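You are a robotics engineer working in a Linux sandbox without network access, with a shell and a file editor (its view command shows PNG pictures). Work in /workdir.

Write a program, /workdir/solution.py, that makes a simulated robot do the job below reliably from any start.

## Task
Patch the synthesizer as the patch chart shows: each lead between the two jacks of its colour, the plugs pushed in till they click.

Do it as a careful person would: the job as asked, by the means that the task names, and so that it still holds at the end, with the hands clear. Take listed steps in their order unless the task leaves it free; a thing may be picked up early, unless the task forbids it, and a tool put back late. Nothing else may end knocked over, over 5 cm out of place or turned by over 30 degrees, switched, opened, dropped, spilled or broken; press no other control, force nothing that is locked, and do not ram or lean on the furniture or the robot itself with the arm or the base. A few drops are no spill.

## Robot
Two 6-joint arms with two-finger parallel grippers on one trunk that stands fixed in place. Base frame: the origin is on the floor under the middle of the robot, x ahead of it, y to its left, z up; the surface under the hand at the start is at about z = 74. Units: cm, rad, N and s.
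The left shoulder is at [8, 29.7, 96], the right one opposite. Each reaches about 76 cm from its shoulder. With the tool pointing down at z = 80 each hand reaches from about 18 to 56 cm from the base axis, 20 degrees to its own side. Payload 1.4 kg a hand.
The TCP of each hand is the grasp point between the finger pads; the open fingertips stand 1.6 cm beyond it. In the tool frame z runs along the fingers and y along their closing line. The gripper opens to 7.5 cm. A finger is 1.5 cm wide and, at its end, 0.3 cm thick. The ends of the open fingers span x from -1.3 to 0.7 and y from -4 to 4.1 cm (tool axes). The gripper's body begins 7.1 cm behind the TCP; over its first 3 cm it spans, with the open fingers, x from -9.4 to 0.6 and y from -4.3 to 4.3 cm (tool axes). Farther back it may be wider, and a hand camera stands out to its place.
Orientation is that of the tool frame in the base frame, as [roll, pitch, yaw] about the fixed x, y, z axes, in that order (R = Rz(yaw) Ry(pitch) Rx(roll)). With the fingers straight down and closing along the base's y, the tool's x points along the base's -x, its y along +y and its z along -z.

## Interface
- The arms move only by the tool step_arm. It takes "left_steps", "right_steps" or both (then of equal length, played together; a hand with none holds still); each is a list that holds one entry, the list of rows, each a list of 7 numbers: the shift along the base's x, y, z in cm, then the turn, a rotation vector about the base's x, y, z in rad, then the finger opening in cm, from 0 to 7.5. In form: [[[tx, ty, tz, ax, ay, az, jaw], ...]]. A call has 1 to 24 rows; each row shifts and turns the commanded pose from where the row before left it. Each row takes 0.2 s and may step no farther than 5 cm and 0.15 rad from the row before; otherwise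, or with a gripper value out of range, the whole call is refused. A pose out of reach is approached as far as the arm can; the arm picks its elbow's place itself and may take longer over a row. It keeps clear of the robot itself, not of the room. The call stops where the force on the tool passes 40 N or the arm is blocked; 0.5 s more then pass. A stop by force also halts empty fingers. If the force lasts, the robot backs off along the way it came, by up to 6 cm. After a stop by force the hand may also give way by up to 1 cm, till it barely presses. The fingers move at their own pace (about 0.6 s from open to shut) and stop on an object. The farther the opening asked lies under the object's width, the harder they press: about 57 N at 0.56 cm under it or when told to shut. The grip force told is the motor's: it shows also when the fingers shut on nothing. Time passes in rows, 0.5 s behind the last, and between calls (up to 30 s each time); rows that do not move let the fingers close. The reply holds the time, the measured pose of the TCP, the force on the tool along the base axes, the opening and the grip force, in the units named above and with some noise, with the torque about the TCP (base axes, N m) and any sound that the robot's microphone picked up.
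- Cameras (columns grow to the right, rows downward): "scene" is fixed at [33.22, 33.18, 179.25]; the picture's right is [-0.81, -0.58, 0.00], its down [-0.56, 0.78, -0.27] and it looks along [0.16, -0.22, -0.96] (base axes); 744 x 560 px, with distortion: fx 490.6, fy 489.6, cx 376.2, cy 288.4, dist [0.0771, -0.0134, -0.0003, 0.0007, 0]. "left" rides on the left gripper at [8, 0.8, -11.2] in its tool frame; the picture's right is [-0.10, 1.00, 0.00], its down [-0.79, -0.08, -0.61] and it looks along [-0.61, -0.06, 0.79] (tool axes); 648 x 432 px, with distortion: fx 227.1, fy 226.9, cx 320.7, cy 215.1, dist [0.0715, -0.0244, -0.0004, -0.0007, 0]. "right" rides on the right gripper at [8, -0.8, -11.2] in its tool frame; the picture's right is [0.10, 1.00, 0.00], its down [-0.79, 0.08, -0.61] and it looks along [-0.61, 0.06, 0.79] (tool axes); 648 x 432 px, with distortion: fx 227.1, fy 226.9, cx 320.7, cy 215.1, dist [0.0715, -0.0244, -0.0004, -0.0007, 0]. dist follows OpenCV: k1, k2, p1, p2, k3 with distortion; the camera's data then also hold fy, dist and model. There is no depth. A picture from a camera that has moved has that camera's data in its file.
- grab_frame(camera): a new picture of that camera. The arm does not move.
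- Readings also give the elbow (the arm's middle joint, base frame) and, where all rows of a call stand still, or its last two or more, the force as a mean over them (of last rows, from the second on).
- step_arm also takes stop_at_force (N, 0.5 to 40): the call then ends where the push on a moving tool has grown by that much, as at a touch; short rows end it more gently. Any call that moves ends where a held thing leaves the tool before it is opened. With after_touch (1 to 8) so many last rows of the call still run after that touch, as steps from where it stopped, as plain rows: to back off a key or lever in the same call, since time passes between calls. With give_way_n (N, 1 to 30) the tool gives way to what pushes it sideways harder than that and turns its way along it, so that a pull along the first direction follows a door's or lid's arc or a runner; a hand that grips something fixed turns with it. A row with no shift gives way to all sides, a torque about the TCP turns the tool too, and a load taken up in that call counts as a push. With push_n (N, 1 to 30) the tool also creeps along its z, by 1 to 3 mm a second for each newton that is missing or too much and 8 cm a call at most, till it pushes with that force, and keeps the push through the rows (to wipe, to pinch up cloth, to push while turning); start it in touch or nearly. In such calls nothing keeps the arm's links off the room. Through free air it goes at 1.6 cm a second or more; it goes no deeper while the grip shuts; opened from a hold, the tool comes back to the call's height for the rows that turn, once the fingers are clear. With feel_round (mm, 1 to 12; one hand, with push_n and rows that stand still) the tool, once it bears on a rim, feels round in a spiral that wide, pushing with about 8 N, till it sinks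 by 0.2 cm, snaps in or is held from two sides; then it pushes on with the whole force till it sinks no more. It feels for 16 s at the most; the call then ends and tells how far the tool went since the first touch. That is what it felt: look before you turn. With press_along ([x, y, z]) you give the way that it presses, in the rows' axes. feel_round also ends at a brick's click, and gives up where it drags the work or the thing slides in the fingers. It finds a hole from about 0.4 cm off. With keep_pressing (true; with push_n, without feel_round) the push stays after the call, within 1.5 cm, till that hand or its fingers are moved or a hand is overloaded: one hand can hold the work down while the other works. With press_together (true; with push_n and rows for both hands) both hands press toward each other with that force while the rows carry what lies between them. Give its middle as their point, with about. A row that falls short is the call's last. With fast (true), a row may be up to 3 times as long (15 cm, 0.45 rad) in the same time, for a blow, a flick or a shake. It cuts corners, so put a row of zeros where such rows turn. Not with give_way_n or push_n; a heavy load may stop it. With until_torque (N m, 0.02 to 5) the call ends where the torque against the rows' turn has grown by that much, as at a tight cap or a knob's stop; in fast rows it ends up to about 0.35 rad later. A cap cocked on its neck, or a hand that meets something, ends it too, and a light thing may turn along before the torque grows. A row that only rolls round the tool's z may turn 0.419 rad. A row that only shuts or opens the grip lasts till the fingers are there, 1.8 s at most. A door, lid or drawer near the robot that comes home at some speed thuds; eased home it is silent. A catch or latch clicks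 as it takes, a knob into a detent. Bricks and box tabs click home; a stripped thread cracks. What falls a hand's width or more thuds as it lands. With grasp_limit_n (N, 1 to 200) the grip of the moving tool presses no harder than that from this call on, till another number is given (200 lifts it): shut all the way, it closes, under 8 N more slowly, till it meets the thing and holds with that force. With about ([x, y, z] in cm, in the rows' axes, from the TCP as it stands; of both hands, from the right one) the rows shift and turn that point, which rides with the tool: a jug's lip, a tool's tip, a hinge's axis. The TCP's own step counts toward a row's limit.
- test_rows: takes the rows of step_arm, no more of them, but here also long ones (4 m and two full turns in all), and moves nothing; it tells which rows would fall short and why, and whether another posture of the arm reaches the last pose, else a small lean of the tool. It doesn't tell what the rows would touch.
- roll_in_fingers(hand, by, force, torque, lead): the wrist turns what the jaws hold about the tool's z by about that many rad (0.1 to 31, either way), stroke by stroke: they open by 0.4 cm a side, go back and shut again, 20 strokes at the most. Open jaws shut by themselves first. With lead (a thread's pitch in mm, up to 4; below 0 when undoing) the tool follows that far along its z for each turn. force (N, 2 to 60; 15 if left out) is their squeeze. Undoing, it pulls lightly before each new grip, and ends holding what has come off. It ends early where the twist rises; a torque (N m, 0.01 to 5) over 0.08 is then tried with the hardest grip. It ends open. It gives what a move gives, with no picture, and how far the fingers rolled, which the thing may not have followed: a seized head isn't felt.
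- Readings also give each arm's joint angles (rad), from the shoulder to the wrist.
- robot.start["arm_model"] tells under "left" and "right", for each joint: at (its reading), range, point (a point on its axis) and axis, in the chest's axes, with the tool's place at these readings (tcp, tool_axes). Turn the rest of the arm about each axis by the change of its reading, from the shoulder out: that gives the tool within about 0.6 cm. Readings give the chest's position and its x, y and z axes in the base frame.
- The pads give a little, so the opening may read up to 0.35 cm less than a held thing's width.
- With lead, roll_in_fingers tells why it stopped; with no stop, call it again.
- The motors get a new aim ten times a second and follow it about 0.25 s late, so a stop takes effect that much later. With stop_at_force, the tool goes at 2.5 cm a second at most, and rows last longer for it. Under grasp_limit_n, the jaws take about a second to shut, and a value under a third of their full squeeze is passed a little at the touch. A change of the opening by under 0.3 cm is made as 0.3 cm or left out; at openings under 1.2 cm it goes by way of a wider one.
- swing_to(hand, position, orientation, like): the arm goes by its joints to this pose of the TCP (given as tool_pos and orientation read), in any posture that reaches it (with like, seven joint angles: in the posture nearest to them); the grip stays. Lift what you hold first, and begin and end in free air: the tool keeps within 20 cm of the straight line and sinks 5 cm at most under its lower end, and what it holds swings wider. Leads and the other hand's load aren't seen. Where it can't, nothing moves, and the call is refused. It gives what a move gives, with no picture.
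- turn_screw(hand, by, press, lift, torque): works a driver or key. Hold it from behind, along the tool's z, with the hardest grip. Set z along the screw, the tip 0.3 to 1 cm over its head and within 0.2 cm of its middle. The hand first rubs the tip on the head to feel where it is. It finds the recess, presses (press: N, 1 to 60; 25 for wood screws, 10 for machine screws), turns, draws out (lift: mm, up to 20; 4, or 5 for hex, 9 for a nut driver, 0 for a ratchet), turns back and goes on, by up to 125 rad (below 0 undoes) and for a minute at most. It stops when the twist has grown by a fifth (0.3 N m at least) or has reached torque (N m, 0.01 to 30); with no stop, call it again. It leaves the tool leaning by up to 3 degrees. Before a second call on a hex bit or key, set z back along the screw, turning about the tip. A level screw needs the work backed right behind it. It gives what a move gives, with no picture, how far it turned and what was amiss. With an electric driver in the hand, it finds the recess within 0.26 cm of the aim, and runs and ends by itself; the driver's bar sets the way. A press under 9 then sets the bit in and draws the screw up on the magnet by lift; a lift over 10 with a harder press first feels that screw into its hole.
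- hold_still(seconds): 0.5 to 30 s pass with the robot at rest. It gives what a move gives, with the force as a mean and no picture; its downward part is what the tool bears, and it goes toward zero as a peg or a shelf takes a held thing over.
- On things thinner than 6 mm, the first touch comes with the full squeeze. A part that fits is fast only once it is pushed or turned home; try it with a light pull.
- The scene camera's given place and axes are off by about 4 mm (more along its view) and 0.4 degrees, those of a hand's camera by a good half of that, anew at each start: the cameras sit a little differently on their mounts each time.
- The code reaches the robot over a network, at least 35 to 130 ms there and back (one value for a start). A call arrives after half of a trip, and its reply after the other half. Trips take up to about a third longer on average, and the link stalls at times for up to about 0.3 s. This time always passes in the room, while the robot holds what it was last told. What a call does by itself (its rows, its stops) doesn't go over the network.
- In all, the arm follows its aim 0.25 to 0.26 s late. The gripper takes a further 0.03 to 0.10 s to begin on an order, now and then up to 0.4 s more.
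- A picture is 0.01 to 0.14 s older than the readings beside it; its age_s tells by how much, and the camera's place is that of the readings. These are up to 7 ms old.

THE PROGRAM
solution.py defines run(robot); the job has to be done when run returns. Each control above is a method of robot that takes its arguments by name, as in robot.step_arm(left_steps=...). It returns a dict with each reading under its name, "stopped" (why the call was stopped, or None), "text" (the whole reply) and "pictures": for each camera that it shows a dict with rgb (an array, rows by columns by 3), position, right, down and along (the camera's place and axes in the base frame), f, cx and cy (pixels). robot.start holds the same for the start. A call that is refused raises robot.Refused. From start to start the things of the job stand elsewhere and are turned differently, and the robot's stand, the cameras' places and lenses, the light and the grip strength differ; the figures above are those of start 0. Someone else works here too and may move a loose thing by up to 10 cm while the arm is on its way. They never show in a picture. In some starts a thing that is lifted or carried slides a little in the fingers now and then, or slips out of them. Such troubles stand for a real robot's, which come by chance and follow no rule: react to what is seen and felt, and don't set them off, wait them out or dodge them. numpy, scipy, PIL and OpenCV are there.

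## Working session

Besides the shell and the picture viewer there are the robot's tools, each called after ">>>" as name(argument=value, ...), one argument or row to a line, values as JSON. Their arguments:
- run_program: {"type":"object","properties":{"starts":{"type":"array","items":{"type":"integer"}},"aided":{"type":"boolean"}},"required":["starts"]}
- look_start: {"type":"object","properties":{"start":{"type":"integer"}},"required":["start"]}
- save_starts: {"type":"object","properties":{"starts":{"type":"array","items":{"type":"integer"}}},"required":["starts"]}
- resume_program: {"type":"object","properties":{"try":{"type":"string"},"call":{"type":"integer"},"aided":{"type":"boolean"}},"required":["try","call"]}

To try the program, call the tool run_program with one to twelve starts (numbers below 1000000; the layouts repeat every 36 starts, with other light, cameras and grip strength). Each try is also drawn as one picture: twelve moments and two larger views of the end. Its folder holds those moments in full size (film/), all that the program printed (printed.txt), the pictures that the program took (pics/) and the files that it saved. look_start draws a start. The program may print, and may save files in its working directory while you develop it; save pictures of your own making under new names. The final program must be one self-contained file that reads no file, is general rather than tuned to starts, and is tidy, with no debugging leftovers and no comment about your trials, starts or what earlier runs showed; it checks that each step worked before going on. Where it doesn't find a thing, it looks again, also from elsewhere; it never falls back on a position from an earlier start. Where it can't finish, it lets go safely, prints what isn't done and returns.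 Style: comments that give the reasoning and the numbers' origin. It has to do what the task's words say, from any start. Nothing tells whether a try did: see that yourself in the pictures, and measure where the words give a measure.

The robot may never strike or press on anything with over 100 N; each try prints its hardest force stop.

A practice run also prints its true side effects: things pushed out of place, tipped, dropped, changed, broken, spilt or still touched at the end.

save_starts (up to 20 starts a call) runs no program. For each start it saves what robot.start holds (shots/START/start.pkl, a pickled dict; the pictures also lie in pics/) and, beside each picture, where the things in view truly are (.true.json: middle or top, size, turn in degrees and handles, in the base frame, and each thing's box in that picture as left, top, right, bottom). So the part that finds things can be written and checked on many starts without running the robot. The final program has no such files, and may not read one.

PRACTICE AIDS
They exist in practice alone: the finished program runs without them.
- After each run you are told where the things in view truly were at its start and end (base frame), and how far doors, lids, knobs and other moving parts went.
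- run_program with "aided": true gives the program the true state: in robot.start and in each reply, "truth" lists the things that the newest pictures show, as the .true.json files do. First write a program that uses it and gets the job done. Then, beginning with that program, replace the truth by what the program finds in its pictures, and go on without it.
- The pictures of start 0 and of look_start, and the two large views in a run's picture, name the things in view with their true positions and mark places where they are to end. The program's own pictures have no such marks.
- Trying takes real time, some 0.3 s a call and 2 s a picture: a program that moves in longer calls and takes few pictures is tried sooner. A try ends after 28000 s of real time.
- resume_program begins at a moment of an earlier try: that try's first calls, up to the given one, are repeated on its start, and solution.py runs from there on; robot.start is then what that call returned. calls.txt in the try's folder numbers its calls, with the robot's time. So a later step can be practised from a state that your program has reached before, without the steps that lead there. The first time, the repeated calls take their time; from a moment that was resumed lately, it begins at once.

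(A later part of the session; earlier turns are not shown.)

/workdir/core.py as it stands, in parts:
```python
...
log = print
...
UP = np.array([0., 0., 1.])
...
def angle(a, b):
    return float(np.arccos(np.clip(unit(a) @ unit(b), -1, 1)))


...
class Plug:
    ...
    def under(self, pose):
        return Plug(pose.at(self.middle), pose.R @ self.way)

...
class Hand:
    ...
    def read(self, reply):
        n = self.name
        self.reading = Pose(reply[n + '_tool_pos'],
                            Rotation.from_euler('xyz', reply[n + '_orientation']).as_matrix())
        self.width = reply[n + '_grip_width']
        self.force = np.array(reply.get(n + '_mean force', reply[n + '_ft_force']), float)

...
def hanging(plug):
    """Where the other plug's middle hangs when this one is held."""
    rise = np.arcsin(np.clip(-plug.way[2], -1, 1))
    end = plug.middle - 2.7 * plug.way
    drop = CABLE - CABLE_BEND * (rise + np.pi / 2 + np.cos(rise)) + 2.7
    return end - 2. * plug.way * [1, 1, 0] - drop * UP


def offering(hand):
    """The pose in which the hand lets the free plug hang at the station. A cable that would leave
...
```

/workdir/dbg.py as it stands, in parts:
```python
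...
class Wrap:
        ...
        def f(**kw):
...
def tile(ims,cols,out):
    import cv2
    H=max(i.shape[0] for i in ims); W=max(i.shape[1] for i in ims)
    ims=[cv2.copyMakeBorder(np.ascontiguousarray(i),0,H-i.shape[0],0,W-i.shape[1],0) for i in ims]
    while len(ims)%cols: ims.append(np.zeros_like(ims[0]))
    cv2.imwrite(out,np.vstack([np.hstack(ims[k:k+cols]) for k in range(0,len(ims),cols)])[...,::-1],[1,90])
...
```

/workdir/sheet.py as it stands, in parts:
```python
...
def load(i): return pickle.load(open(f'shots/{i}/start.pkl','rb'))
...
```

>>> run_program(
  starts=[0,2,3,4,6,7],
)

```text
start 0: the program ran to its end; ended at 467 s after 272 calls; force stops 0; side effects: patch red plug a is still touched; patch red lead is still touched; picture: runs/022_start0/film.png
truly, at the start (base frame, cm): red patch lead middle [48.6, -35.2, 74.3]; red plug middle [45.8, -26.0, 74.7], turned -27.0 degrees; red plug middle [49.9, -25.7, 74.7], turned -56.0 degrees; yellow patch lead middle [42.4, 32.2, 74.3]; yellow plug middle [38.0, 23.0, 74.7], turned -39.0 degrees; yellow plug middle [42.0, 22.0, 74.7], turned -95.0 degrees; green patch lead middle [67.8, -30.3, 74.3]; green plug middle [63.2, -21.3, 74.7], turned -14.0 degrees; green plug middle [67.3, -20.2, 74.7], turned -57.0 degrees; blue patch lead middle [27.7, 27.2, 74.3]; blue plug middle [26.3, 17.2, 74.7], turned -74.0 degrees; blue plug middle [30.5, 17.5, 74.7], turned -17.0 degrees; pink patch lead middle [39.9, -32.1, 74.3]; pink plug middle [37.7, -22.1, 74.7], turned -26.0 degrees; pink plug middle [41.9, -22.1, 74.7], turned -30.0 degrees; purple patch lead middle [48.9, 34.4, 74.3]
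truly, at the end (base frame, cm): red patch lead middle [48.6, -16.2, 139.2]; red plug middle [48.2, -15.6, 144.0], turned -153.0 degrees; red plug middle [49.8, -16.6, 124.3], turned -3.0 degrees; yellow patch lead middle [42.4, 32.2, 74.3]; yellow plug middle [38.0, 23.0, 74.7], turned -39.0 degrees; yellow plug middle [42.0, 22.0, 74.7], turned -95.0 degrees; green patch lead middle [41.9, 6.7, 82.1]; green plug middle [43.5, 2.8, 79.8], turned 109.0 degrees; green plug middle [44.7, 11.5, 79.8], turned 43.0 degrees; blue patch lead middle [27.7, 27.2, 74.3]; blue plug middle [26.3, 17.2, 74.7], turned -74.0 degrees; blue plug middle [30.5, 17.5, 74.7], turned -17.0 degrees; pink patch lead middle [39.9, -32.1, 74.3]; pink plug middle [41.9, -22.1, 74.7], turned -30.0 degrees; purple patch lead middle [48.9, 34.4, 74.3]; purple plug middle [47.3, 24.3, 74.7], turned -22.0 degrees
gave up red the fingers missed the pin

start 2: the program ran to its end; ended at 1463 s after 742 calls; force stops 0; side effects: patch white plug a is still touched; patch white lead is still touched; picture: runs/022_start2/film.png
truly, at the start (base frame, cm): red patch lead middle [47.5, -32.6, 74.3]; red plug middle [45.0, -22.8, 74.7], turned -121.0 degrees; red plug middle [49.2, -22.6, 74.7], turned -22.0 degrees; yellow patch lead middle [38.9, 29.7, 74.3]; yellow plug middle [37.0, 19.7, 74.7], turned -23.0 degrees; yellow plug middle [41.2, 19.8, 74.7], turned -79.0 degrees; green patch lead middle [55.4, -31.0, 74.3]; green plug middle [53.0, -21.1, 74.7], turned -28.0 degrees; green plug middle [57.2, -20.9, 74.7], turned -71.0 degrees; blue patch lead middle [28.4, 32.6, 74.3]; blue plug middle [26.3, 22.7, 74.7], turned -78.0 degrees; blue plug middle [30.5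, 22.7, 74.7], turned -21.0 degrees; pink patch lead middle [37.2, -32.0, 74.3]; pink plug middle [36.7, -21.9, 74.7], turned -38.0 degrees; pink plug middle [40.9, -22.6, 74.7], turned -33.0 degrees; purple patch lead middle [48.6, 31.5, 74.3]
truly, at the end (base frame, cm): red patch lead middle [39.9, 6.6, 82.2]; red plug middle [37.3, 5.3, 79.8], turned 172.0 degrees; yellow patch lead middle [41.5, 3.6, 81.9]; green patch lead middle [55.6, -30.9, 74.3]; green plug middle [53.0, -21.1, 74.7], turned -8.0 degrees; green plug middle [57.2, -20.9, 74.7], turned -20.0 degrees; blue patch lead middle [38.8, -1.1, 84.0]; blue plug middle [41.3, 5.4, 79.8], turned -7.0 degrees; pink patch lead middle [42.4, 1.7, 81.8]; purple patch lead middle [41.2, -2.8, 82.2]; purple plug middle [41.4, 1.0, 79.8], turned 42.0 degrees; orange patch lead middle [57.6, 31.7, 74.3]; orange plug middle [54.7, 21.9, 74.7], turned -29.0 degrees; orange plug middle [58.9, 21.6, 74.7], turned -85.0 degrees; white patch lead middle [42.4, -10.1, 132.6]; white plug middle [49.0, -7.5, 143.5], turned -64.0 degrees
gave up white the fingers missed the pin

start 3: the program ran to its end; ended at 615 s after 373 calls; force stops 0; side effects: patch white plug b is still touched; picture: runs/022_start3/film.png
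truly, at the start (base frame, cm): red patch lead middle [50.2, -32.3, 74.4]; red plug middle [47.8, -22.2, 74.7], turned -175.0 degrees; red plug middle [51.6, -22.5, 74.7], turned 177.0 degrees; yellow patch lead middle [40.2, 33.7, 74.3]; yellow plug middle [38.9, 23.6, 74.7], turned -21.0 degrees; yellow plug middle [43.0, 23.9, 74.7], turned -76.0 degrees; green patch lead middle [55.4, -32.4, 74.6]; green plug middle [56.3, -22.5, 74.7], turned 164.0 degrees; green plug middle [60.3, -23.2, 74.7], turned 164.0 degrees; blue patch lead middle [33.4, 27.5, 74.3]; blue plug middle [31.0, 17.6, 74.7], turned -80.0 degrees; blue plug middle [35.2, 17.5, 74.7], turned -23.0 degrees; pink patch lead middle [40.9, -32.3, 74.3]; pink plug middle [38.4, -22.5, 74.7], turned -28.0 degrees; pink plug middle [42.6, -22.3, 74.7], turned -23.0 degrees; purple patch lead middle [50.4, 35.0, 74.3]
truly, at the end (base frame, cm): yellow patch lead middle [40.2, 33.7, 74.3]; yellow plug middle [43.0, 23.9, 74.7], turned -76.0 degrees; blue plug middle [31.0, 17.6, 74.7], turned -80.0 degrees; pink patch lead middle [41.6, -32.3, 74.3]; pink plug middle [38.4, -22.5, 74.7], turned -6.0 degrees; pink plug middle [42.6, -22.3, 74.7], turned -11.0 degrees; purple patch lead middle [50.4, 35.0, 74.3]; purple plug middle [47.8, 25.1, 74.7], turned -19.0 degrees; purple plug middle [52.0, 24.9, 74.7], turned -49.0 degrees; white patch lead middle [46.9, -12.6, 136.2]; white plug middle [46.6, -12.6, 120.4], turned -130.0 degrees; white plug middle [47.2, -14.6, 144.7], turned -153.0 degrees; synthesizer cutoff knob middle [57.3, -7.1, 80.0], turned to 135.0 degrees (shut 0.0, open 270.0); synthesizer volume knob middle [57.7, -11.5, 80.0], turned to 135.0 degrees (shut 0.0, open 270.0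); synthesizer middle [49.3, -1.3, 76.7], turned -84.0 degrees; synthesizer rate knob middle [55.6, 10.4, 80.0], turned to 135.0 degrees (shut 0.0, open 270.0)
truly, parts that move: synthesizer cutoff knob turns from 0 (shut) to 270 (open) degrees: 135 at the start, 135 to 135 on the way, 135 at the end; synthesizer volume knob turns from 0 (shut) to 270 (open) degrees: 135 at the start, 135 to 135 on the way, 135 at the end; synthesizer rate knob turns from 0 (shut) to 270 (open) degrees: 135 at the start, 135 to 135 on the way, 135 at the end
gave up white the fingers missed the pin

start 4: the program ran to its end; ended at 264 s after 148 calls; force stops 0; side effects: patch green plug b is still touched; patch green lead is still touched; picture: runs/022_start4/film.png
truly, at the start (base frame, cm): red patch lead middle [48.6, -41.9, 75.1]; red plug middle [48.2, -32.0, 74.7], turned 10.0 degrees; red plug middle [51.9, -33.1, 74.7], turned -24.0 degrees; yellow patch lead middle [41.2, 27.4, 74.3]; yellow plug middle [38.3, 17.6, 74.7], turned -30.0 degrees; yellow plug middle [42.5, 17.2, 74.7], turned -85.0 degrees; green patch lead middle [66.1, -29.5, 74.3]; green plug middle [62.3, -20.0, 74.7], turned -19.0 degrees; green plug middle [66.4, -19.3, 74.7], turned -62.0 degrees; blue patch lead middle [30.0, 24.1, 74.3]; blue plug middle [29.1, 14.0, 74.7], turned -72.0 degrees; blue plug middle [33.3, 14.5, 74.7], turned -15.0 degrees; pink patch lead middle [40.8, -38.2, 74.3]; pink plug middle [37.6, -28.5, 74.7], turned -114.0 degrees; pink plug middle [41.9, -28.2, 74.7], turned -16.0 degrees; purple patch lead middle [50.5, 27.2, 74.3]
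truly, at the end (base frame, cm): red patch lead middle [48.6, -41.9, 75.1]; red plug middle [48.2, -32.0, 74.7], turned 10.0 degrees; red plug middle [51.9, -33.1, 74.7], turned -24.0 degrees; yellow patch lead middle [41.2, 27.4, 74.3]; yellow plug middle [38.5, 17.6, 74.7], turned 180.0 degrees; yellow plug middle [42.5, 17.2, 74.7], turned -94.0 degrees; green patch lead middle [47.3, 5.9, 137.1]; green plug middle [47.8, 5.6, 123.3], turned 163.0 degrees; green plug middle [49.3, 6.0, 143.6], turned 60.0 degrees; blue patch lead middle [30.0, 24.1, 74.3]; blue plug middle [29.1, 14.0, 74.7], turned -45.0 degrees; blue plug middle [33.1, 14.5, 74.7], turned -29.0 degrees; pink patch lead middle [40.8, -38.2, 74.3]; pink plug middle [37.6, -28.5, 74.7], turned -114.0 degrees; pink plug middle [41.9, -28.2, 74.7], turned -16.0 degrees; purple patch lead middle [50.5, 27.2, 74.3]
gave up green the fingers missed the pin

start 6: the program ran to its end; ended at 866 s after 370 calls; force stops 0; side effects: patch green plug b is still touched; patch green plug a is still touched; picture: runs/022_start6/film.png
truly, at the start (base frame, cm): red patch lead middle [49.0, -34.6, 74.3]; red plug middle [46.6, -25.2, 74.7], turned -16.0 degrees; red plug middle [50.8, -24.8, 74.7], turned -14.0 degrees; yellow patch lead middle [39.7, 35.4, 74.3]; yellow plug middle [38.5, 25.3, 74.7], turned -23.0 degrees; yellow plug middle [42.7, 25.7, 74.7], turned -67.0 degrees; green patch lead middle [56.2, -33.1, 74.3]; green plug middle [55.5, -23.0, 74.7], turned -35.0 degrees; green plug middle [59.7, -23.5, 74.7], turned -79.0 degrees; blue patch lead middle [31.2, 34.5, 74.3]; blue plug middle [29.5, 24.5, 74.7], turned -77.0 degrees; blue plug middle [33.7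, 24.6, 74.7], turned -20.0 degrees; pink patch lead middle [39.1, -36.1, 74.3]; pink plug middle [36.5, -26.6, 74.7], turned -22.0 degrees; pink plug middle [40.6, -26.7, 74.7], turned -140.0 degrees; purple patch lead middle [49.2, 32.0, 74.3]
truly, at the end (base frame, cm): red patch lead middle [49.0, -34.6, 74.3]; red plug middle [46.6, -25.2, 74.7], turned -16.0 degrees; red plug middle [50.8, -24.8, 74.7], turned -14.0 degrees; yellow patch lead middle [39.7, 35.4, 74.3]; yellow plug middle [38.5, 25.3, 74.7], turned -23.0 degrees; yellow plug middle [42.7, 25.7, 74.7], turned -67.0 degrees; green patch lead middle [37.6, 13.9, 96.0]; green plug middle [35.4, 22.0, 98.7], turned -152.0 degrees; green plug middle [40.1, 10.5, 91.3], turned 36.0 degrees; blue patch lead middle [31.2, 34.5, 74.3]; blue plug middle [29.5, 24.5, 74.7], turned -77.0 degrees; blue plug middle [33.7, 24.6, 74.7], turned -20.0 degrees; pink patch lead middle [39.1, -36.1, 74.3]; pink plug middle [36.5, -26.6, 74.7], turned -22.0 degrees; pink plug middle [40.6, -26.7, 74.7], turned -140.0 degrees; purple patch lead middle [49.2, 32.0, 74.3]
gave up green the plug does not click into SEQ TICK

start 7: the program ran to its end; ended at 1047 s after 601 calls; force stops 3, the hardest at 46 N; side effects: patch purple plug a is still touched; patch purple lead is still touched; picture: runs/022_start7/film.png
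truly, at the start (base frame, cm): red patch lead middle [44.2, -35.7, 74.3]; red plug middle [41.5, -27.0, 74.7], turned -13.0 degrees; red plug middle [45.7, -26.3, 74.7], turned -9.0 degrees; yellow patch lead middle [31.7, 29.6, 74.3]; yellow plug middle [32.0, 19.4, 74.7], turned -10.0 degrees; yellow plug middle [36.1, 20.4, 74.7], turned -76.0 degrees; green patch lead middle [58.8, -24.1, 74.3]; green plug middle [57.9, -14.0, 74.7], turned -36.0 degrees; green plug middle [62.1, -14.5, 74.7], turned -79.0 degrees; blue patch lead middle [36.4, 40.7, 74.3]; blue plug middle [34.7, 30.8, 74.7], turned -159.0 degrees; blue plug middle [38.8, 30.9, 74.7], turned -4.0 degrees; pink patch lead middle [33.9, -34.1, 74.3]; pink plug middle [32.7, -24.0, 74.7], turned -35.0 degrees; pink plug middle [36.9, -24.4, 74.7], turned -30.0 degrees; purple patch lead middle [46.9, 28.6, 74.3]
truly, at the end (base frame, cm): red patch lead middle [44.2, -35.7, 74.3]; red plug middle [41.5, -27.0, 74.7], turned -20.0 degrees; red plug middle [45.7, -26.3, 74.7], turned -9.0 degrees; yellow patch lead middle [36.9, 4.6, 82.1]; yellow plug middle [40.2, -2.6, 79.8], turned -3.0 degrees; yellow plug middle [36.6, 10.6, 79.8], turned 80.0 degrees; green patch lead middle [58.8, -24.1, 74.3]; green plug middle [57.9, -14.0, 74.7], turned -36.0 degrees; green plug middle [62.1, -14.5, 74.7], turned -79.0 degrees; blue patch lead middle [36.4, 40.7, 74.3]; blue plug middle [34.7, 30.8, 74.7], turned -166.0 degrees; blue plug middle [38.8, 30.9, 74.7], turned -5.0 degrees; pink patch lead middle [39.1, 5.1, 84.5]; pink plug middle [40.5, 6.1, 79.8], turned -48.0 degrees; pink plug middle [40.4, 1.7, 79.8], turned 178.0 degrees; purple patch lead middle [35.9, -1.1, 88.3]
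gave up purple the plug does not click into LFO RAMP
```

```bash
cd /workdir; cat > ev.sh <<'E'
#!/bin/bash
# events only
grep -E "^STATE|lead:|^pushed|^caught|^inspected|^no panel|stopped': '[^s]|force|heard': '[^s]|out of reach" $1/log.txt | grep -v feel_round | awk '/^STATE/{if($2!=c){printf "\n[%s #%s t%s] ",$2,$3,$(NF-2)}; c=$2; n=$3; next} /^caught/{printf "c%s ",$2; next} /^pushed/{s=$0; gsub(/ +/," ",s); if(s~/snap/) printf "SNAP "; else printf "%s ",s; next} {s=$0; gsub(/ +/," ",s); printf "<#%s %s> ",n,substr(s,1,'${2:-60}')}'; echo
E
chmod +x ev.sh; for k in 0 2 3 4 6 7; do echo "=== $k"; ./ev.sh runs/022_start$k | cut -c1-900; done
```

```text
=== 0

[green #0 t0] c0.49 c0.49 SNAP <#60 green lead: the left hand cannot reach [38. 20. 97.]> SNAP 
[orange #81 t133.3] c0.49 c0.49 pushed [-0.31 -0.47 -0.15]  <#127 inspected 1.06 [ 1.79 -0.09 4.68] [1.77 0.05 4.91] [ 0.43 -0> pushed [-0.11 0.26 -2.69]  SNAP <#153 orange lead: the right hand cannot reach [ 36. -19. 98.]> pushed [-0.27 -0.43 -2.23]  pushed again [-0.41 -0.27 -3. ]  <#163 inspected 1.0 [ 1.77 -0.09 4.42] [1.76 0.04 4.96] [0.47 0.01> SNAP 
[red #185 t336.8] c0.0 <#195 red lead: the fingers missed the pin> c0.0 <#217 red lead: the fingers missed the pin> c0.0 <#232 red lead: the fingers missed the pin> c0.42 <#257 red lead: a move fell short (stopped in row 1 (left hand): t> c0.0 <#262 red lead: the fingers missed the pin> 
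=== 2

[pink #0 t0] c0.49 c0.49 pushed [-0.24 0.38 -0.04]  <#40 inspected 1.14 [1.59 0.03 5.17] [1.65 0.01 4.79] [ 0.45 -0. > SNAP pushed [-0.16 0.03 -0.05]  <#73 inspected 0.97 [ 1.42 -0.49 5.32] [ 1.67 -0.02 4.91] [ 0.4 -> pushed [ 0.11 0.01 -2.01]  SNAP 
[yellow #96 t182.7] c0.49 c0.49 pushed [-0.3 -0.36 -0.01]  <#141 inspected 1.12 [ 1.6 -0.19 5.1 ] [ 1.73 -0.08 4.92] [ 0.46 -> SNAP SNAP 
[purple #185 t347.8] c0.49 c0.49 pushed [-0.17 -0.46 -0.14]  <#231 inspected 1.11 [ 1.88 -0.2 4.97] [ 1.99 -0.12 4.97] [ 0.45 -> SNAP SNAP 
[blue #273 t510.7] c0.49 c0.49 pushed [-0.28 -0.22 0.06]  <#320 inspected 1.1 [ 1.85 -0.19 4.93] [ 1.92 -0.15 4.91] [ 0.45 -> pushed [ 0.02 -0.02 -0.1 ]  <#320 inspected 1.12 [ 1.88 -0.21 4.94] [ 1.89 -0.14 4.95] [ 0.47 > pushed [ 0.1 0.07 -0.11]  <#320 inspected 1.11 [ 1.9 -0.18 4.94] [ 1.93 -0.19 4.97] [ 0.47 -> pushed [ 0.12 0.12 -0.16]  <#320 inspected 1.12 [ 1.88 -0.19 5.01] [ 1.96 -0.17 4.98] [ 0.47 > pushed [ 0.05 0.07 -0.2 ]  <#320 blue lead: the plug does not click into FILTER IN> pushed [ 0.06 0.06 -0.13]  <#386 inspected 1.12 [ 1.93 -0.2 4.91] [ 2. -0.17 5.08] [ 0.47 -0.> pushed [ 0.09 0.09 -0.18]  <#386 inspected 1.12 [ 1.89 -0.19 4.99] [ 2.03 -0.16 4.97] [ 0.47 > pushed [ 0.08 0.02 -0.2 ]  <#386 inspected 1.13 [ 1.92 -0.16 5.05] [ 1.98 -0.17 5.04] [ 0.48 > pushed [ 0.11 0.06 -0.13]  <#386 inspected 1.13 [ 1.97 -0.19 4.88] [ 1.98 -0.19 5.08] [ 0.47 > pushed [ 0.02 0.14 -0.16]
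[red #548 t1146.2] c0.49 c0.49 <#592 no panel> pushed [-0.16 0.27 -0.27]  <#592 inspected 1.18 [1.76 0.01 4.94] [2.08 0.05 4.87] [ 0.5 -0.01> <#592 no panel> pushed [-0.03 0.15 -1.14]  SNAP SNAP 
[white #635 t1310.9] c0.46 c0.0 <#669 white lead: the fingers missed the pin> c0.0 <#684 white lead: the fingers missed the pin> c0.0 <#699 white lead: the fingers missed the pin> c0.0 <#714 white lead: the fingers missed the pin> c0.0 <#729 white lead: the fingers missed the pin> 
=== 3

[green #0 t0] c0.48 c0.48 <#41 inspected 1.0 [1.57 0.14 4.56] [1.73 0. 4.87] [0.44 0.01 0.9> pushed [-0.09 0.45 -0.4 ]  <#41 inspected 1.06 [1.61 0.14 4.4 ] [1.43 0.09 4.46] [0.46 0. 0.> pushed [-0.24 0.33 -0.29]  <#41 inspected 1.07 [1.54 0.11 4.62] [1.52 0.1 4.33] [0.42 0. 0.9> SNAP <#88 green lead: the left hand cannot reach [37. 18. 98.]> SNAP 
[orange #107 t193.9] c0.52 c0.48 SNAP SNAP 
[red #183 t314.2] c0.52 c0.48 c0.48 SNAP pushed [-0.07 -0.39 -0.05]  <#267 inspected 1.06 [ 1.73 -0. 5.01] [ 1.7 -0.06 4.86] [ 0.46 -0.> pushed [ 0. -0.05 -2.93]  SNAP 
[white #290 t502.6] c0.0 <#308 white lead: the fingers missed the pin> <#326 white lead: the left hand cannot reach [ 32. -2. 106.]> c0.0 <#333 white lead: the fingers missed the pin> c0.0 <#348 white lead: the fingers missed the pin> c0.0 <#362 white lead: the fingers missed the pin> 
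=== 4

[green #0 t0] c0.52 c0.48 pushed [-0.13 0.46 -0.07]  <#44 inspected 1.28 [1.74 0.06 4.89] [1.73 0.01 4.83] [0.46 0. 0.> SNAP <#44  #68 135.4 r:[39.5, 3.61, 87.87] F[0.4, 0.5, -3.1] w2.77 {'h> <#68 green lead: the offered plug is not to be seen> <#74  #82 161.6 l:[38.84, 4.83, 88.07] F[0.4, -0.3, -1.9] w1.29 {> c0.0 <#82 green lead: the fingers missed the pin> c0.0 <#100 green lead: the fingers missed the pin> c0.0 <#115 green lead: the fingers missed the pin> c0.0 <#135 green lead: the fingers missed the pin> 
=== 6

[green #0 t0] c0.51 c0.47 pushed [ 0.02 0.26 -0.26]  <#42 inspected 1.03 [2.16 0.07 4.95] [ 1.82 -0.02 4.95] [0.45 0.0> pushed [-0.22 0.41 -0.22]  <#42 inspected 1.03 [2.21 0.06 5.01] [ 1.99 -0.03 4.84] [0.44 0.0> pushed [-0.26 0.4 -0.28]  <#42 inspected 1.03 [2.2 0.06 4.96] [ 2.04 -0.03 4.91] [0.45 0.02> pushed [-0.16 0.22 -0.26]  <#42 inspected 1.03 [2.21 0.08 4.93] [ 2.04 -0.03 4.86] [0.46 0.0> pushed [-0.1 0.31 -0.2 ]  <#42 green lead: the plug does not click into SEQ TICK> pushed [-0.26 0.47 -0.13]  <#111 inspected 1.04 [2.28 0.04 4.86] [ 1.96 -0.06 4.77] [0.47 0.0> pushed [-0.3 0.33 -0.2 ]  <#111 inspected 1.05 [2.28 0.04 4.9 ] [ 2.12 -0.05 4.76] [0.46 0.0> pushed [-0.19 0.4 -0.28]  <#111 inspected 1.04 [2.31 0.04 4.92] [ 2.19 -0.02 4.84] [0.47 0.0> pushed [-0.28 0.28 -0.22]  <#111 inspected 1.07 [2.16 0.04 4.59] [ 2.14 -0.04 4.82] [0.47 0.0> pushed [-0.2 0.29 -0.15]  <#111 green l
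=== 7

[pink #0 t0] c0.5 c0.5 SNAP SNAP 
[yellow #71 t112.7] c0.5 c0.0 <#105 yellow lead: the fingers missed the pin> c0.0 <#120 yellow lead: the fingers missed the pin> c0.47 SNAP SNAP 
[purple #179 t290.5] c0.5 c0.47 SNAP <#243 inspected 0.89 [1.35 0.28 4.28] [ 1.75 -0. 4.89] [0.47 0.05 > pushed [ 0.18 -0.26 -2.87]  pushed again [-0. -0.03 -3.62]  <#243 inspected 0.93 [ 1.35 -0.08 4.28] [1.46 0.05 4.37] [ 0.45 -0> pushed [ 0.22 -0.26 -2.59]  pushed again [-0. -0.07 -3.35]  <#243 inspected 0.92 [ 1.52 -0.02 4.21] [1.43 0.02 4.35] [ 0.49 -0> pushed [ 0.11 -0.13 -2.91]  pushed again [-0.07 0.06 -3.66]  <#243 inspected 0.93 [ 1.42 -0.04 4.2 ] [1.61 0.06 4.28] [ 0.47 -0> pushed [ 0.21 -0.24 -2.48]  pushed again [-0.03 -0.08 -3.24]  <#243 purple lead: the plug does not click into LFO RAMP> pushed [ 0.15 -0.3 -2.47]  pushed again [-0.03 -0.09 -3.24]  <#310 inspected 0.93 [ 1.48 -0.04 4.14] [1.4 0.04 4.19] [ 0.49 -0.> pushed [ 0.18 -0.21 -2.78]  pushed again [-0.05 -0.05 -3.51]  <#310 inspected 0.93 [ 1.45 -0.05 4.22] [1.52 0.05 4.18] [ 0.48 -0> pushed [ 0.13 -0.22 -2.94]  pus
```

```bash
cd /workdir && python3 - <<'E'
import glob,cv2
from dbg import tile
ims=[]
for k,a,b in ((0,195,205),(2,669,683),(3,308,317),(4,100,114),(7,105,114)):
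    fs=[f for f in sorted(glob.glob(f'runs/022_start{k}/z/*.jpg')) if a<=int(f.split('/')[-1][:4])<=b]
    row=[cv2.imread(f)[...,::-1] for f in fs][:6]
    ims+=row+[row[0]*0]*(6-len(row))
tile(ims,6,'v/a.jpg')
E
for a in "0 195 217" "3 308 326" "7 105 120"; do set -- $a; sed -n "/^STATE.* $2 /,/^STATE.* $3 /p" runs/022_start$1/log.txt | grep -v grab | sed -e 's/array//g; s/  */ /g' | cut -c1-200 | head -14; done
```

```text
STATE red 195 [('left', None), ('right', 'across')] t 356.9 real 1276
 #196 361.5 r:[44.36, -26.55, 130.06] F[-2.0, 0.6, -2.0] w1.25 
 #197 366.1 l:[24.53, 22.71, 110.83] F[-0.4, -1.7, 0.6] w4.98 r:[44.95, -21.03, 136.87] F[-0.3, -0.3, 0.4] w1.25 
 #198 370.3 l:[35.55, -2.71, 121.43] F[-1.3, 0.8, -1.8] w4.98 r:[45.79, -15.55, 143.67] F[-1.8, 0.0, -3.1] w1.25 
watch [(1.07, ([ 47.66, -15.3 , 124.07]), ([-0.22, 0.09, -0.97])), (1.08, ([ 47.88, -13.94, 124.21]), ([-0.19, 0.13, -0.97]))]
 #201 373.2 l:[41.41, -9.6, 120.96] F[-2.8, 3.6, -1.4] w4.98 
watch [(0.95, ([ 48.28, -14.93, 124.17]), ([-0.26, 0.16, -0.95])), (1.01, ([ 48.67, -15.66, 124.15]), ([-0.18, 0.05, -0.98])), (1.0, ([ 48.42, -15.37, 124.17]), ([-0.18, 0.04, -0.98]))]
swing 0.8574500753525108
 #205 384.9 l:[41.41, -9.62, 120.98] F[-0.6, 1.1, 0.3] w4.98 r:[45.79, -15.55, 143.7] F[-0.8, -0.4, -1.0] w1.25 {'seconds': 9.860016306557425} 
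 #206 385.7 l:[42.02, -10.22, 121.05] F[-0.6, 0.4, -0.7] w4.98 
watch [(0.98, ([ 48.55, -15.3 , 124.2 ]), ([-0.16, 0.02, -0.99])), (0.99, ([ 48.59, -15.4 , 124.18]), ([-0.17, 0.03, -0.98])), (0.98, ([ 48.53, -15.34, 124.18]), ([-0.16, 0.02, -0.99]))]
swing 0.05000360672068421
 #210 388.7 l:[46.78, -15.17, 121.18] F[-5.1, 6.1, -1.8] w4.98 
 #211 389.5 l:[46.8, -15.19, 121.36] F[-2.1, 0.8, -0.6] w4.98 
STATE white 308 [('left', None), ('right', 'across')] t 527.2 real 1891
 #309 531.6 r:[40.43, -24.11, 128.52] F[-1.4, 0.1, -2.3] w1.24 
 #310 536.0 l:[24.12, 24.01, 109.36] F[0.1, 0.5, 1.1] w4.96 r:[43.4, -19.48, 135.97] F[-0.5, -1.1, -3.1] w1.24 
 #311 540.2 l:[35.87, -2.22, 119.89] F[-1.5, 1.4, -1.8] w4.96 r:[46.28, -14.75, 143.68] F[-2.1, 0.0, -3.2] w1.24 
watch [(0.45, ([ 45.75, -11.28, 121.34]), ([-0.07, 0.14, -0.99])), (0.46, ([ 45.85, -11.27, 121.2 ]), ([-0.09, 0.17, -0.98]))]
 #314 543.1 l:[41.14, -6.74, 116.36] F[-1.8, 1.8, 1.9] w4.96 
watch [(0.96, ([ 46.5 , -11.95, 121.26]), ([-0.04, 0.11, -0.99])), (0.95, ([ 46.45, -11.96, 121.26]), ([-0.05, 0.12, -0.99])), (0.96, ([ 46.47, -11.96, 121.26]), ([-0.04, 0.11, -0.99]))]
swing 0.07994194377208227
 #318 546.1 l:[45.66, -11.72, 116.46] F[-2.3, 3.0, -0.2] w4.96 
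 #319 546.9 l:[45.51, -11.8, 117.19] F[0.4, 0.3, -2.8] w4.96 
 #320 547.7 l:[45.6, -11.85, 117.59] F[2.7, -2.8, -0.9] w4.96 
 #321 549.1 l:[45.65, -11.83, 117.58] F[-0.1, 0.4, -1.5] w0.0 
caught 0.0
 #322 550.5 l:[45.61, -11.83, 117.64] F[1.0, -0.3, -1.2] w5.0 
STATE yellow 105 [('left', 'barrel'), ('right', None)] t 169.8 real 556
 #106 174.1 l:[48.46, 8.61, 143.01] F[-1.1, 1.2, -3.4] w1.25 r:[34.83, 2.7, 121.72] F[-0.8, -2.2, -1.5] w5.0 
watch [(1.2, ([ 45.23, 9.65, 118.18]), ([-0.62, 0.41, -0.67])), (1.21, ([ 45.04, 9.32, 118.19]), ([-0.64, 0.39, -0.66]))]
 #109 177.0 r:[36.41, 7.51, 116.82] F[0.3, -0.5, 1.7] w5.0 
watch [(1.09, ([ 44.81, 9.09, 118.22]), ([-0.51, 0.48, -0.71])), (1.08, ([ 44.82, 9.09, 118.22]), ([-0.51, 0.46, -0.73])), (1.09, ([ 44.81, 9.05, 118.21]), ([-0.52, 0.43, -0.74]))]
swing 0.13829267834957382
 #113 179.8 r:[40.26, 11.59, 116.6] F[-1.8, -2.1, -0.5] w5.0 
 #114 180.6 r:[40.46, 11.75, 116.95] F[-3.2, -3.8, -1.3] w5.0 
 #115 181.8 r:[40.56, 11.75, 116.88] F[-0.2, 1.2, -0.6] w0.0 
caught 0.0
 #116 183.0 r:[40.53, 11.77, 116.88] F[0.6, 0.8, -0.1] w5.05 
yellow lead: the fingers missed the pin
 #117 184.6 l:[48.45, 8.6, 143.03] F[-0.6, 1.1, -1.1] w1.25 r:[40.53, 11.77, 116.88] F[1.1, 0.1, 0.1] w5.05 {'seconds': 1.0} 
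 #118 185.5 l:[48.24, 8.7, 142.62] F[3.8, -2.3, 4.7] w1.27 
```

View /workdir/v/a.jpg

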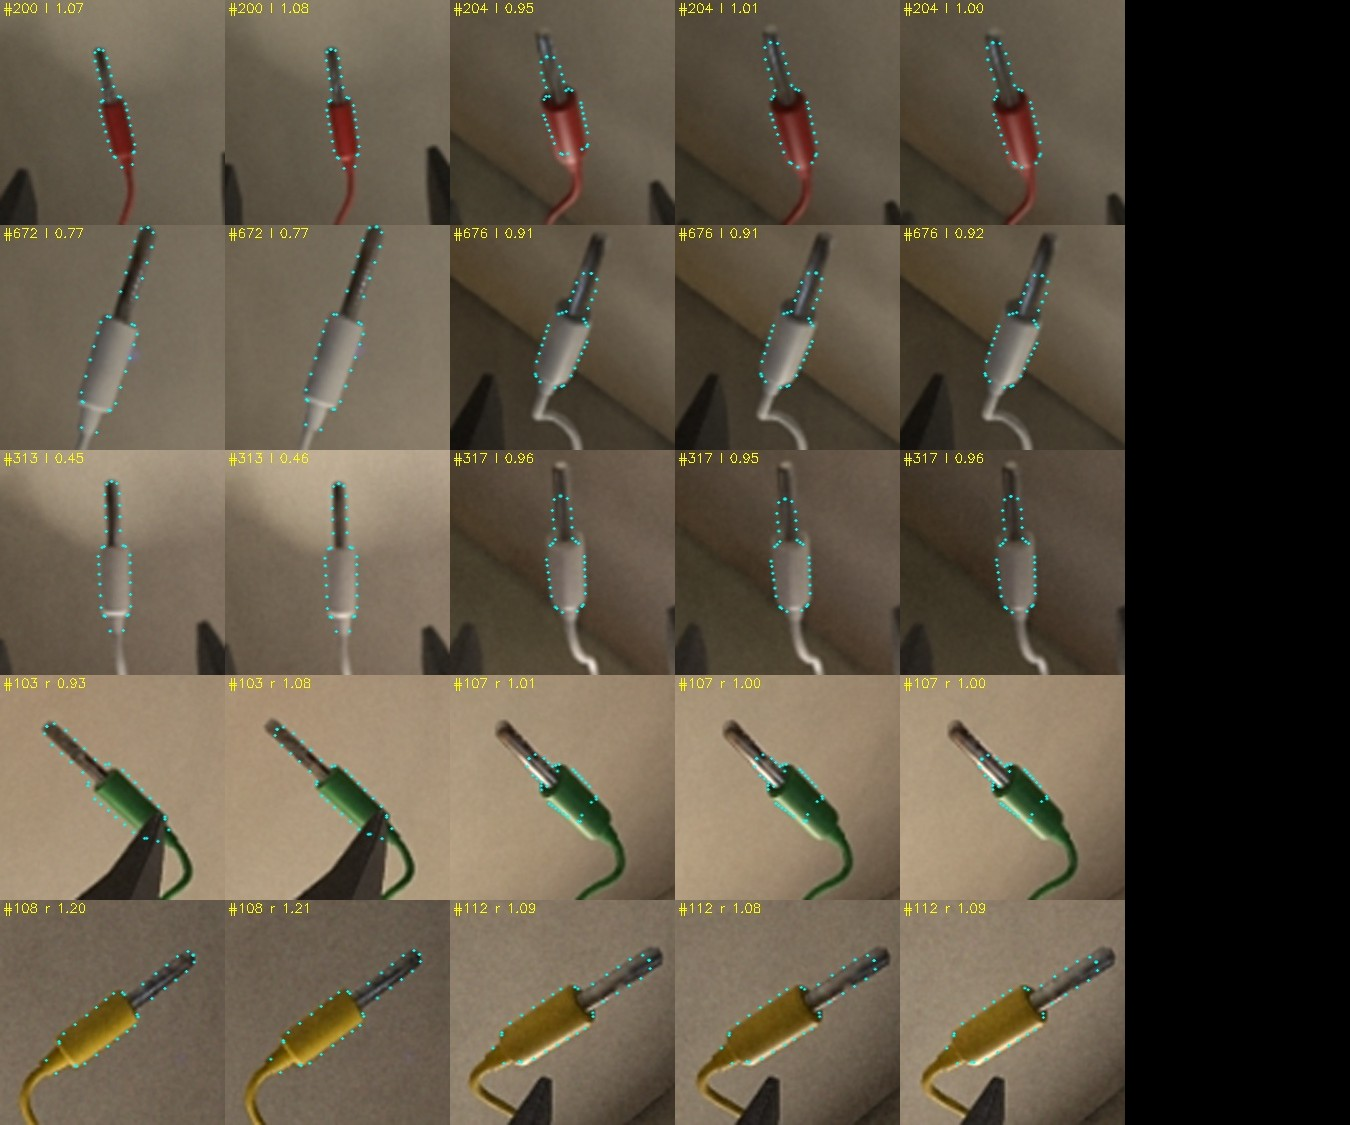

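```bash
cd /workdir && python3 - <<'E'
import re,pickle,glob,numpy as np
from dbg import *
from core import *
for k in (0,2,3,4,6,7):
    txt=open(f'runs/022_start{k}/log.txt').read().split('STATE ')[1:]; last=None
    for t in txt:
        c,n=t.split()[:2]
        m=re.search(r'watch \[\(([\d.]+), array\(\[([^]]*)\]\), array\(\[([^]]*)\]',t)
        if not m: continue
        job=pickle.load(open(f'runs/022_start{k}/st/{n}.pkl','rb'))[1]; h=[h for h in job.hands if h.hold][0]
        if last==(c,h.hold): continue
        last=c,h.hold
        mid,way=[np.array([float(x) for x in m.group(i).split(',')]) for i in (2,3)]
        e=hanging(h.plug.under(offering(h)))
        print(k,c,n,h.name,h.hold,'+' if h.plug.way[0]>0 else '-',mid-e,'tilt %.0f'%np.degrees(angle(way,-UP)),way)
E
sed -n "/^STATE.* 44 /,/^STATE.* 82 /p" runs/022_start4/log.txt | grep -v grab | sed -e 's/array//g; s/  */ /g' | cut -c1-150 | tail -32
```

```text
0 green 15 right across + [ 4.47 -1.13  2.78] tilt 3 [-0.03 -0.05 -1.  ]
0 green 39 right barrel + [-0.14 -1.54  1.6 ] tilt 26 [ 0.28  0.34 -0.9 ]
0 orange 92 left across + [3.51 0.25 2.19] tilt 3 [-0.01  0.05 -1.  ]
0 orange 117 left barrel + [-0.73  1.48  1.6 ] tilt 26 [ 0.31 -0.31 -0.9 ]
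0 red 195 right across + [ 2.66 -5.3   7.07] tilt 14 [-0.22  0.09 -0.97]
2 pink 8 right across + [ 3.82 -0.94  2.6 ] tilt 7 [-0.12  0.02 -0.99]
2 pink 31 right barrel + [-0.74  0.07  1.69] tilt 23 [ 0.25  0.3  -0.92]
2 yellow 107 left across + [3.87 0.9  1.38] tilt 4 [-0.04  0.05 -1.  ]
2 yellow 131 left barrel + [-1.3  -0.14  0.96] tilt 22 [ 0.25 -0.27 -0.93]
2 purple 194 left across + [ 4.7  -1.21  2.45] tilt 2 [-0.03 -0.02 -1.  ]
2 purple 220 left barrel + [-0.38  0.89  1.39] tilt 23 [ 0.21 -0.34 -0.92]
2 blue 283 left across + [4.28 1.73 2.72] tilt 4 [-0.07  0.01 -1.  ]
2 blue 309 left barrel + [-1.17 -0.05  1.52] tilt 21 [ 0.24 -0.26 -0.93]
2 red 559 right across + [ 4.65 -1.24  2.76] tilt 4 [-0.05 -0.05 -1.  ]
2 red 583 right barrel + [-0.55 -0.02  2.22] tilt 22 [ 0.28  0.26 -0.93]
2 white 645 right across + [ 3.95 -0.84  2.14] tilt 6 [ 0.04 -0.09 -0.99]
2 white 669 right barrel + [-1.01  0.99  1.08] tilt 22 [ 0.26  0.27 -0.93]
3 green 9 right across + [ 4.13 -0.16  3.14] tilt 3 [ 0.01 -0.06 -1.  ]
3 green 32 right barrel + [-0.66 -1.18  2.31] tilt 26 [ 0.28  0.34 -0.9 ]
3 orange 118 left across + [ 4.29 -0.16  2.07] tilt 4 [ 0.    0.07 -1.  ]
3 orange 143 left barrel + [-0.39  1.51  1.19] tilt 22 [ 0.24 -0.29 -0.93]
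3 red 195 right across + [4.65 1.12 2.27] tilt 4 [ 0.06  0.02 -1.  ]
3 red 211 left pin + [2.7  0.31 1.49] tilt 4 [-0.05  0.05 -1.  ]
3 red 235 left barrel + [ 2.29 -0.04  0.33] tilt 7 [ 0.08 -0.09 -0.99]
3 white 308 right across + [ 0.75 -1.28  4.34] tilt 9 [-0.07  0.14 -0.99]
4 green 9 right across + [ 4.16 -0.35  2.99] tilt 5 [-0.09  0.01 -1.  ]
4 green 33 right barrel + [ 0.28 -1.19  2.26] tilt 28 [ 0.27  0.39 -0.88]
6 green 9 right across + [ 3.99 -0.6   2.58] tilt 4 [-0.06 -0.04 -1.  ]
6 green 32 right barrel + [ 0.21 -1.35  1.57] tilt 26 [ 0.2   0.38 -0.9 ]
7 pink 9 right across + [ 3.55 -0.69  2.13] tilt 7 [-0.12  0.02 -0.99]
7 pink 33 right barrel + [-0.35  0.52  0.97] tilt 23 [ 0.25  0.31 -0.92]
7 yellow 81 left across - [ 1.22 -0.15  0.74] tilt 3 [ 0.03 -0.05 -1.  ]
7 yellow 105 left barrel + [ 0.23 -0.35  1.18] tilt 48 [-0.62  0.41 -0.67]
7 purple 188 left across + [ 4.66 -0.89  2.83] tilt 2 [-0.    0.03 -1.  ]
7 purple 214 left barrel + [0.67 1.28 1.71] tilt 23 [ 0.17 -0.36 -0.92]
inspected 1.28 [1.74 0.06 4.89] [1.73 0.01 4.83] [0.46 0. 0.89] [ 0.42 -0. 0.91]
 #59 108.0 l:[32.96, 18.2, 103.51] F[-3.0, 0.7, 0.6] w0.48 
 #60 110.5 l:[33.09, 18.31, 98.64] F[-0.8, -0.8, 1.2] w0.48 r:[38.75, 4.27, 92.17] F[-3.9, -3.7, -1.8] w1.26 
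 #61 111.9 r:[38.74, 4.41, 85.72] F[3.6, 3.7, 0.0] w1.26 
slide 1.13 [0.04 0.03 0.03]
drift 11 [-0.03 -0.14 -0.22]
 #63 113.3 r:[38.93, 4.66, 84.19] F[3.0, 3.3, 1.7] w1.26 
 #64 114.1 r:[39.35, 4.22, 84.44] F[4.9, 5.5, -1.6] w1.26 
 #65 114.8 r:[39.4, 4.06, 84.6] F[1.1, 1.6, -1.4] w1.26 
before push [-0.11 0.09 0.46]
 #66 132.8 r:[39.71, 3.82, 81.06] F[2.5, 2.4, -0.9] w1.26 {'push_n': 22, 'feel_round': 5, 'press_along': [0, 0, -1]} {'stopped': 'stopped in row 2 (le
pushed [ 0.25 0.02 -3.01] snap
 #67 134.0 r:[39.69, 3.74, 81.04] F[-1.6, -1.0, -0.9] w2.77 
 #68 135.4 r:[39.5, 3.61, 87.87] F[0.4, 0.5, -3.1] w2.77 {'heard': 'thud'}
STATE green 68 [('left', 'pin'), ('right', None)] t 135.4 real 510
 #69 138.8 l:[40.77, 8.66, 98.39] F[-2.0, 0.8, 2.6] w0.0 r:[30.9, 0.63, 102.39] F[-0.1, 0.0, 2.5] w3.37 
in holder 0.24 [-3.76 -0.06 1.2 ] [-3.98 -0. 1.38] [ 0.92 -0. -0.39] [ 0.95 0. -0.31]
green lead: the offered plug is not to be seen
 #71 140.5 l:[40.77, 8.66, 98.39] F[-0.6, 0.2, 0.5] w0.0 r:[30.91, 0.62, 102.41] F[1.0, 1.0, 0.8] w3.37 {'seconds': 1.0} 
 #72 141.6 l:[40.77, 8.66, 98.44] F[-0.4, -0.4, 1.3] w3.0 
 #73 142.6 r:[30.9, 0.62, 102.4] F[0.6, 0.5, -0.6] w3.37 
 #74 144.2 r:[24.84, -2.99, 103.47] F[1.0, 1.2, -0.9] w3.37 
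STATE green 74 [('left', None), ('right', None)] t 144.2 real 528
 #75 149.4 r:[11.35, -49.26, 100.09] F[0.7, 1.2, -1.6] w3.37 
 #76 153.2 l:[38.91, 4.88, 101.46] F[3.7, -1.8, 1.5] w3.0 
 #77 154.5 l:[38.84, 4.68, 87.49] F[0.2, -0.1, 1.9] w3.0 
drift 10 [ 0.13 -0. 0.13]
 #79 156.7 l:[39.08, 4.52, 81.52] F[-1.2, 0.4, 5.9] w3.0 
 #80 157.4 l:[39.12, 4.57, 81.49] F[-1.1, 0.0, 5.7] w3.0 
 #81 158.6 l:[39.21, 4.58, 81.51] F[0.5, -0.4, 7.5] w1.37 
 #82 161.6 l:[38.84, 4.83, 88.07] F[0.4, -0.3, -1.9] w1.29 {'heard': 'pop'}
STATE green 82 [('left', 'barrel'), ('right', None)] t 161.6 real 572
```

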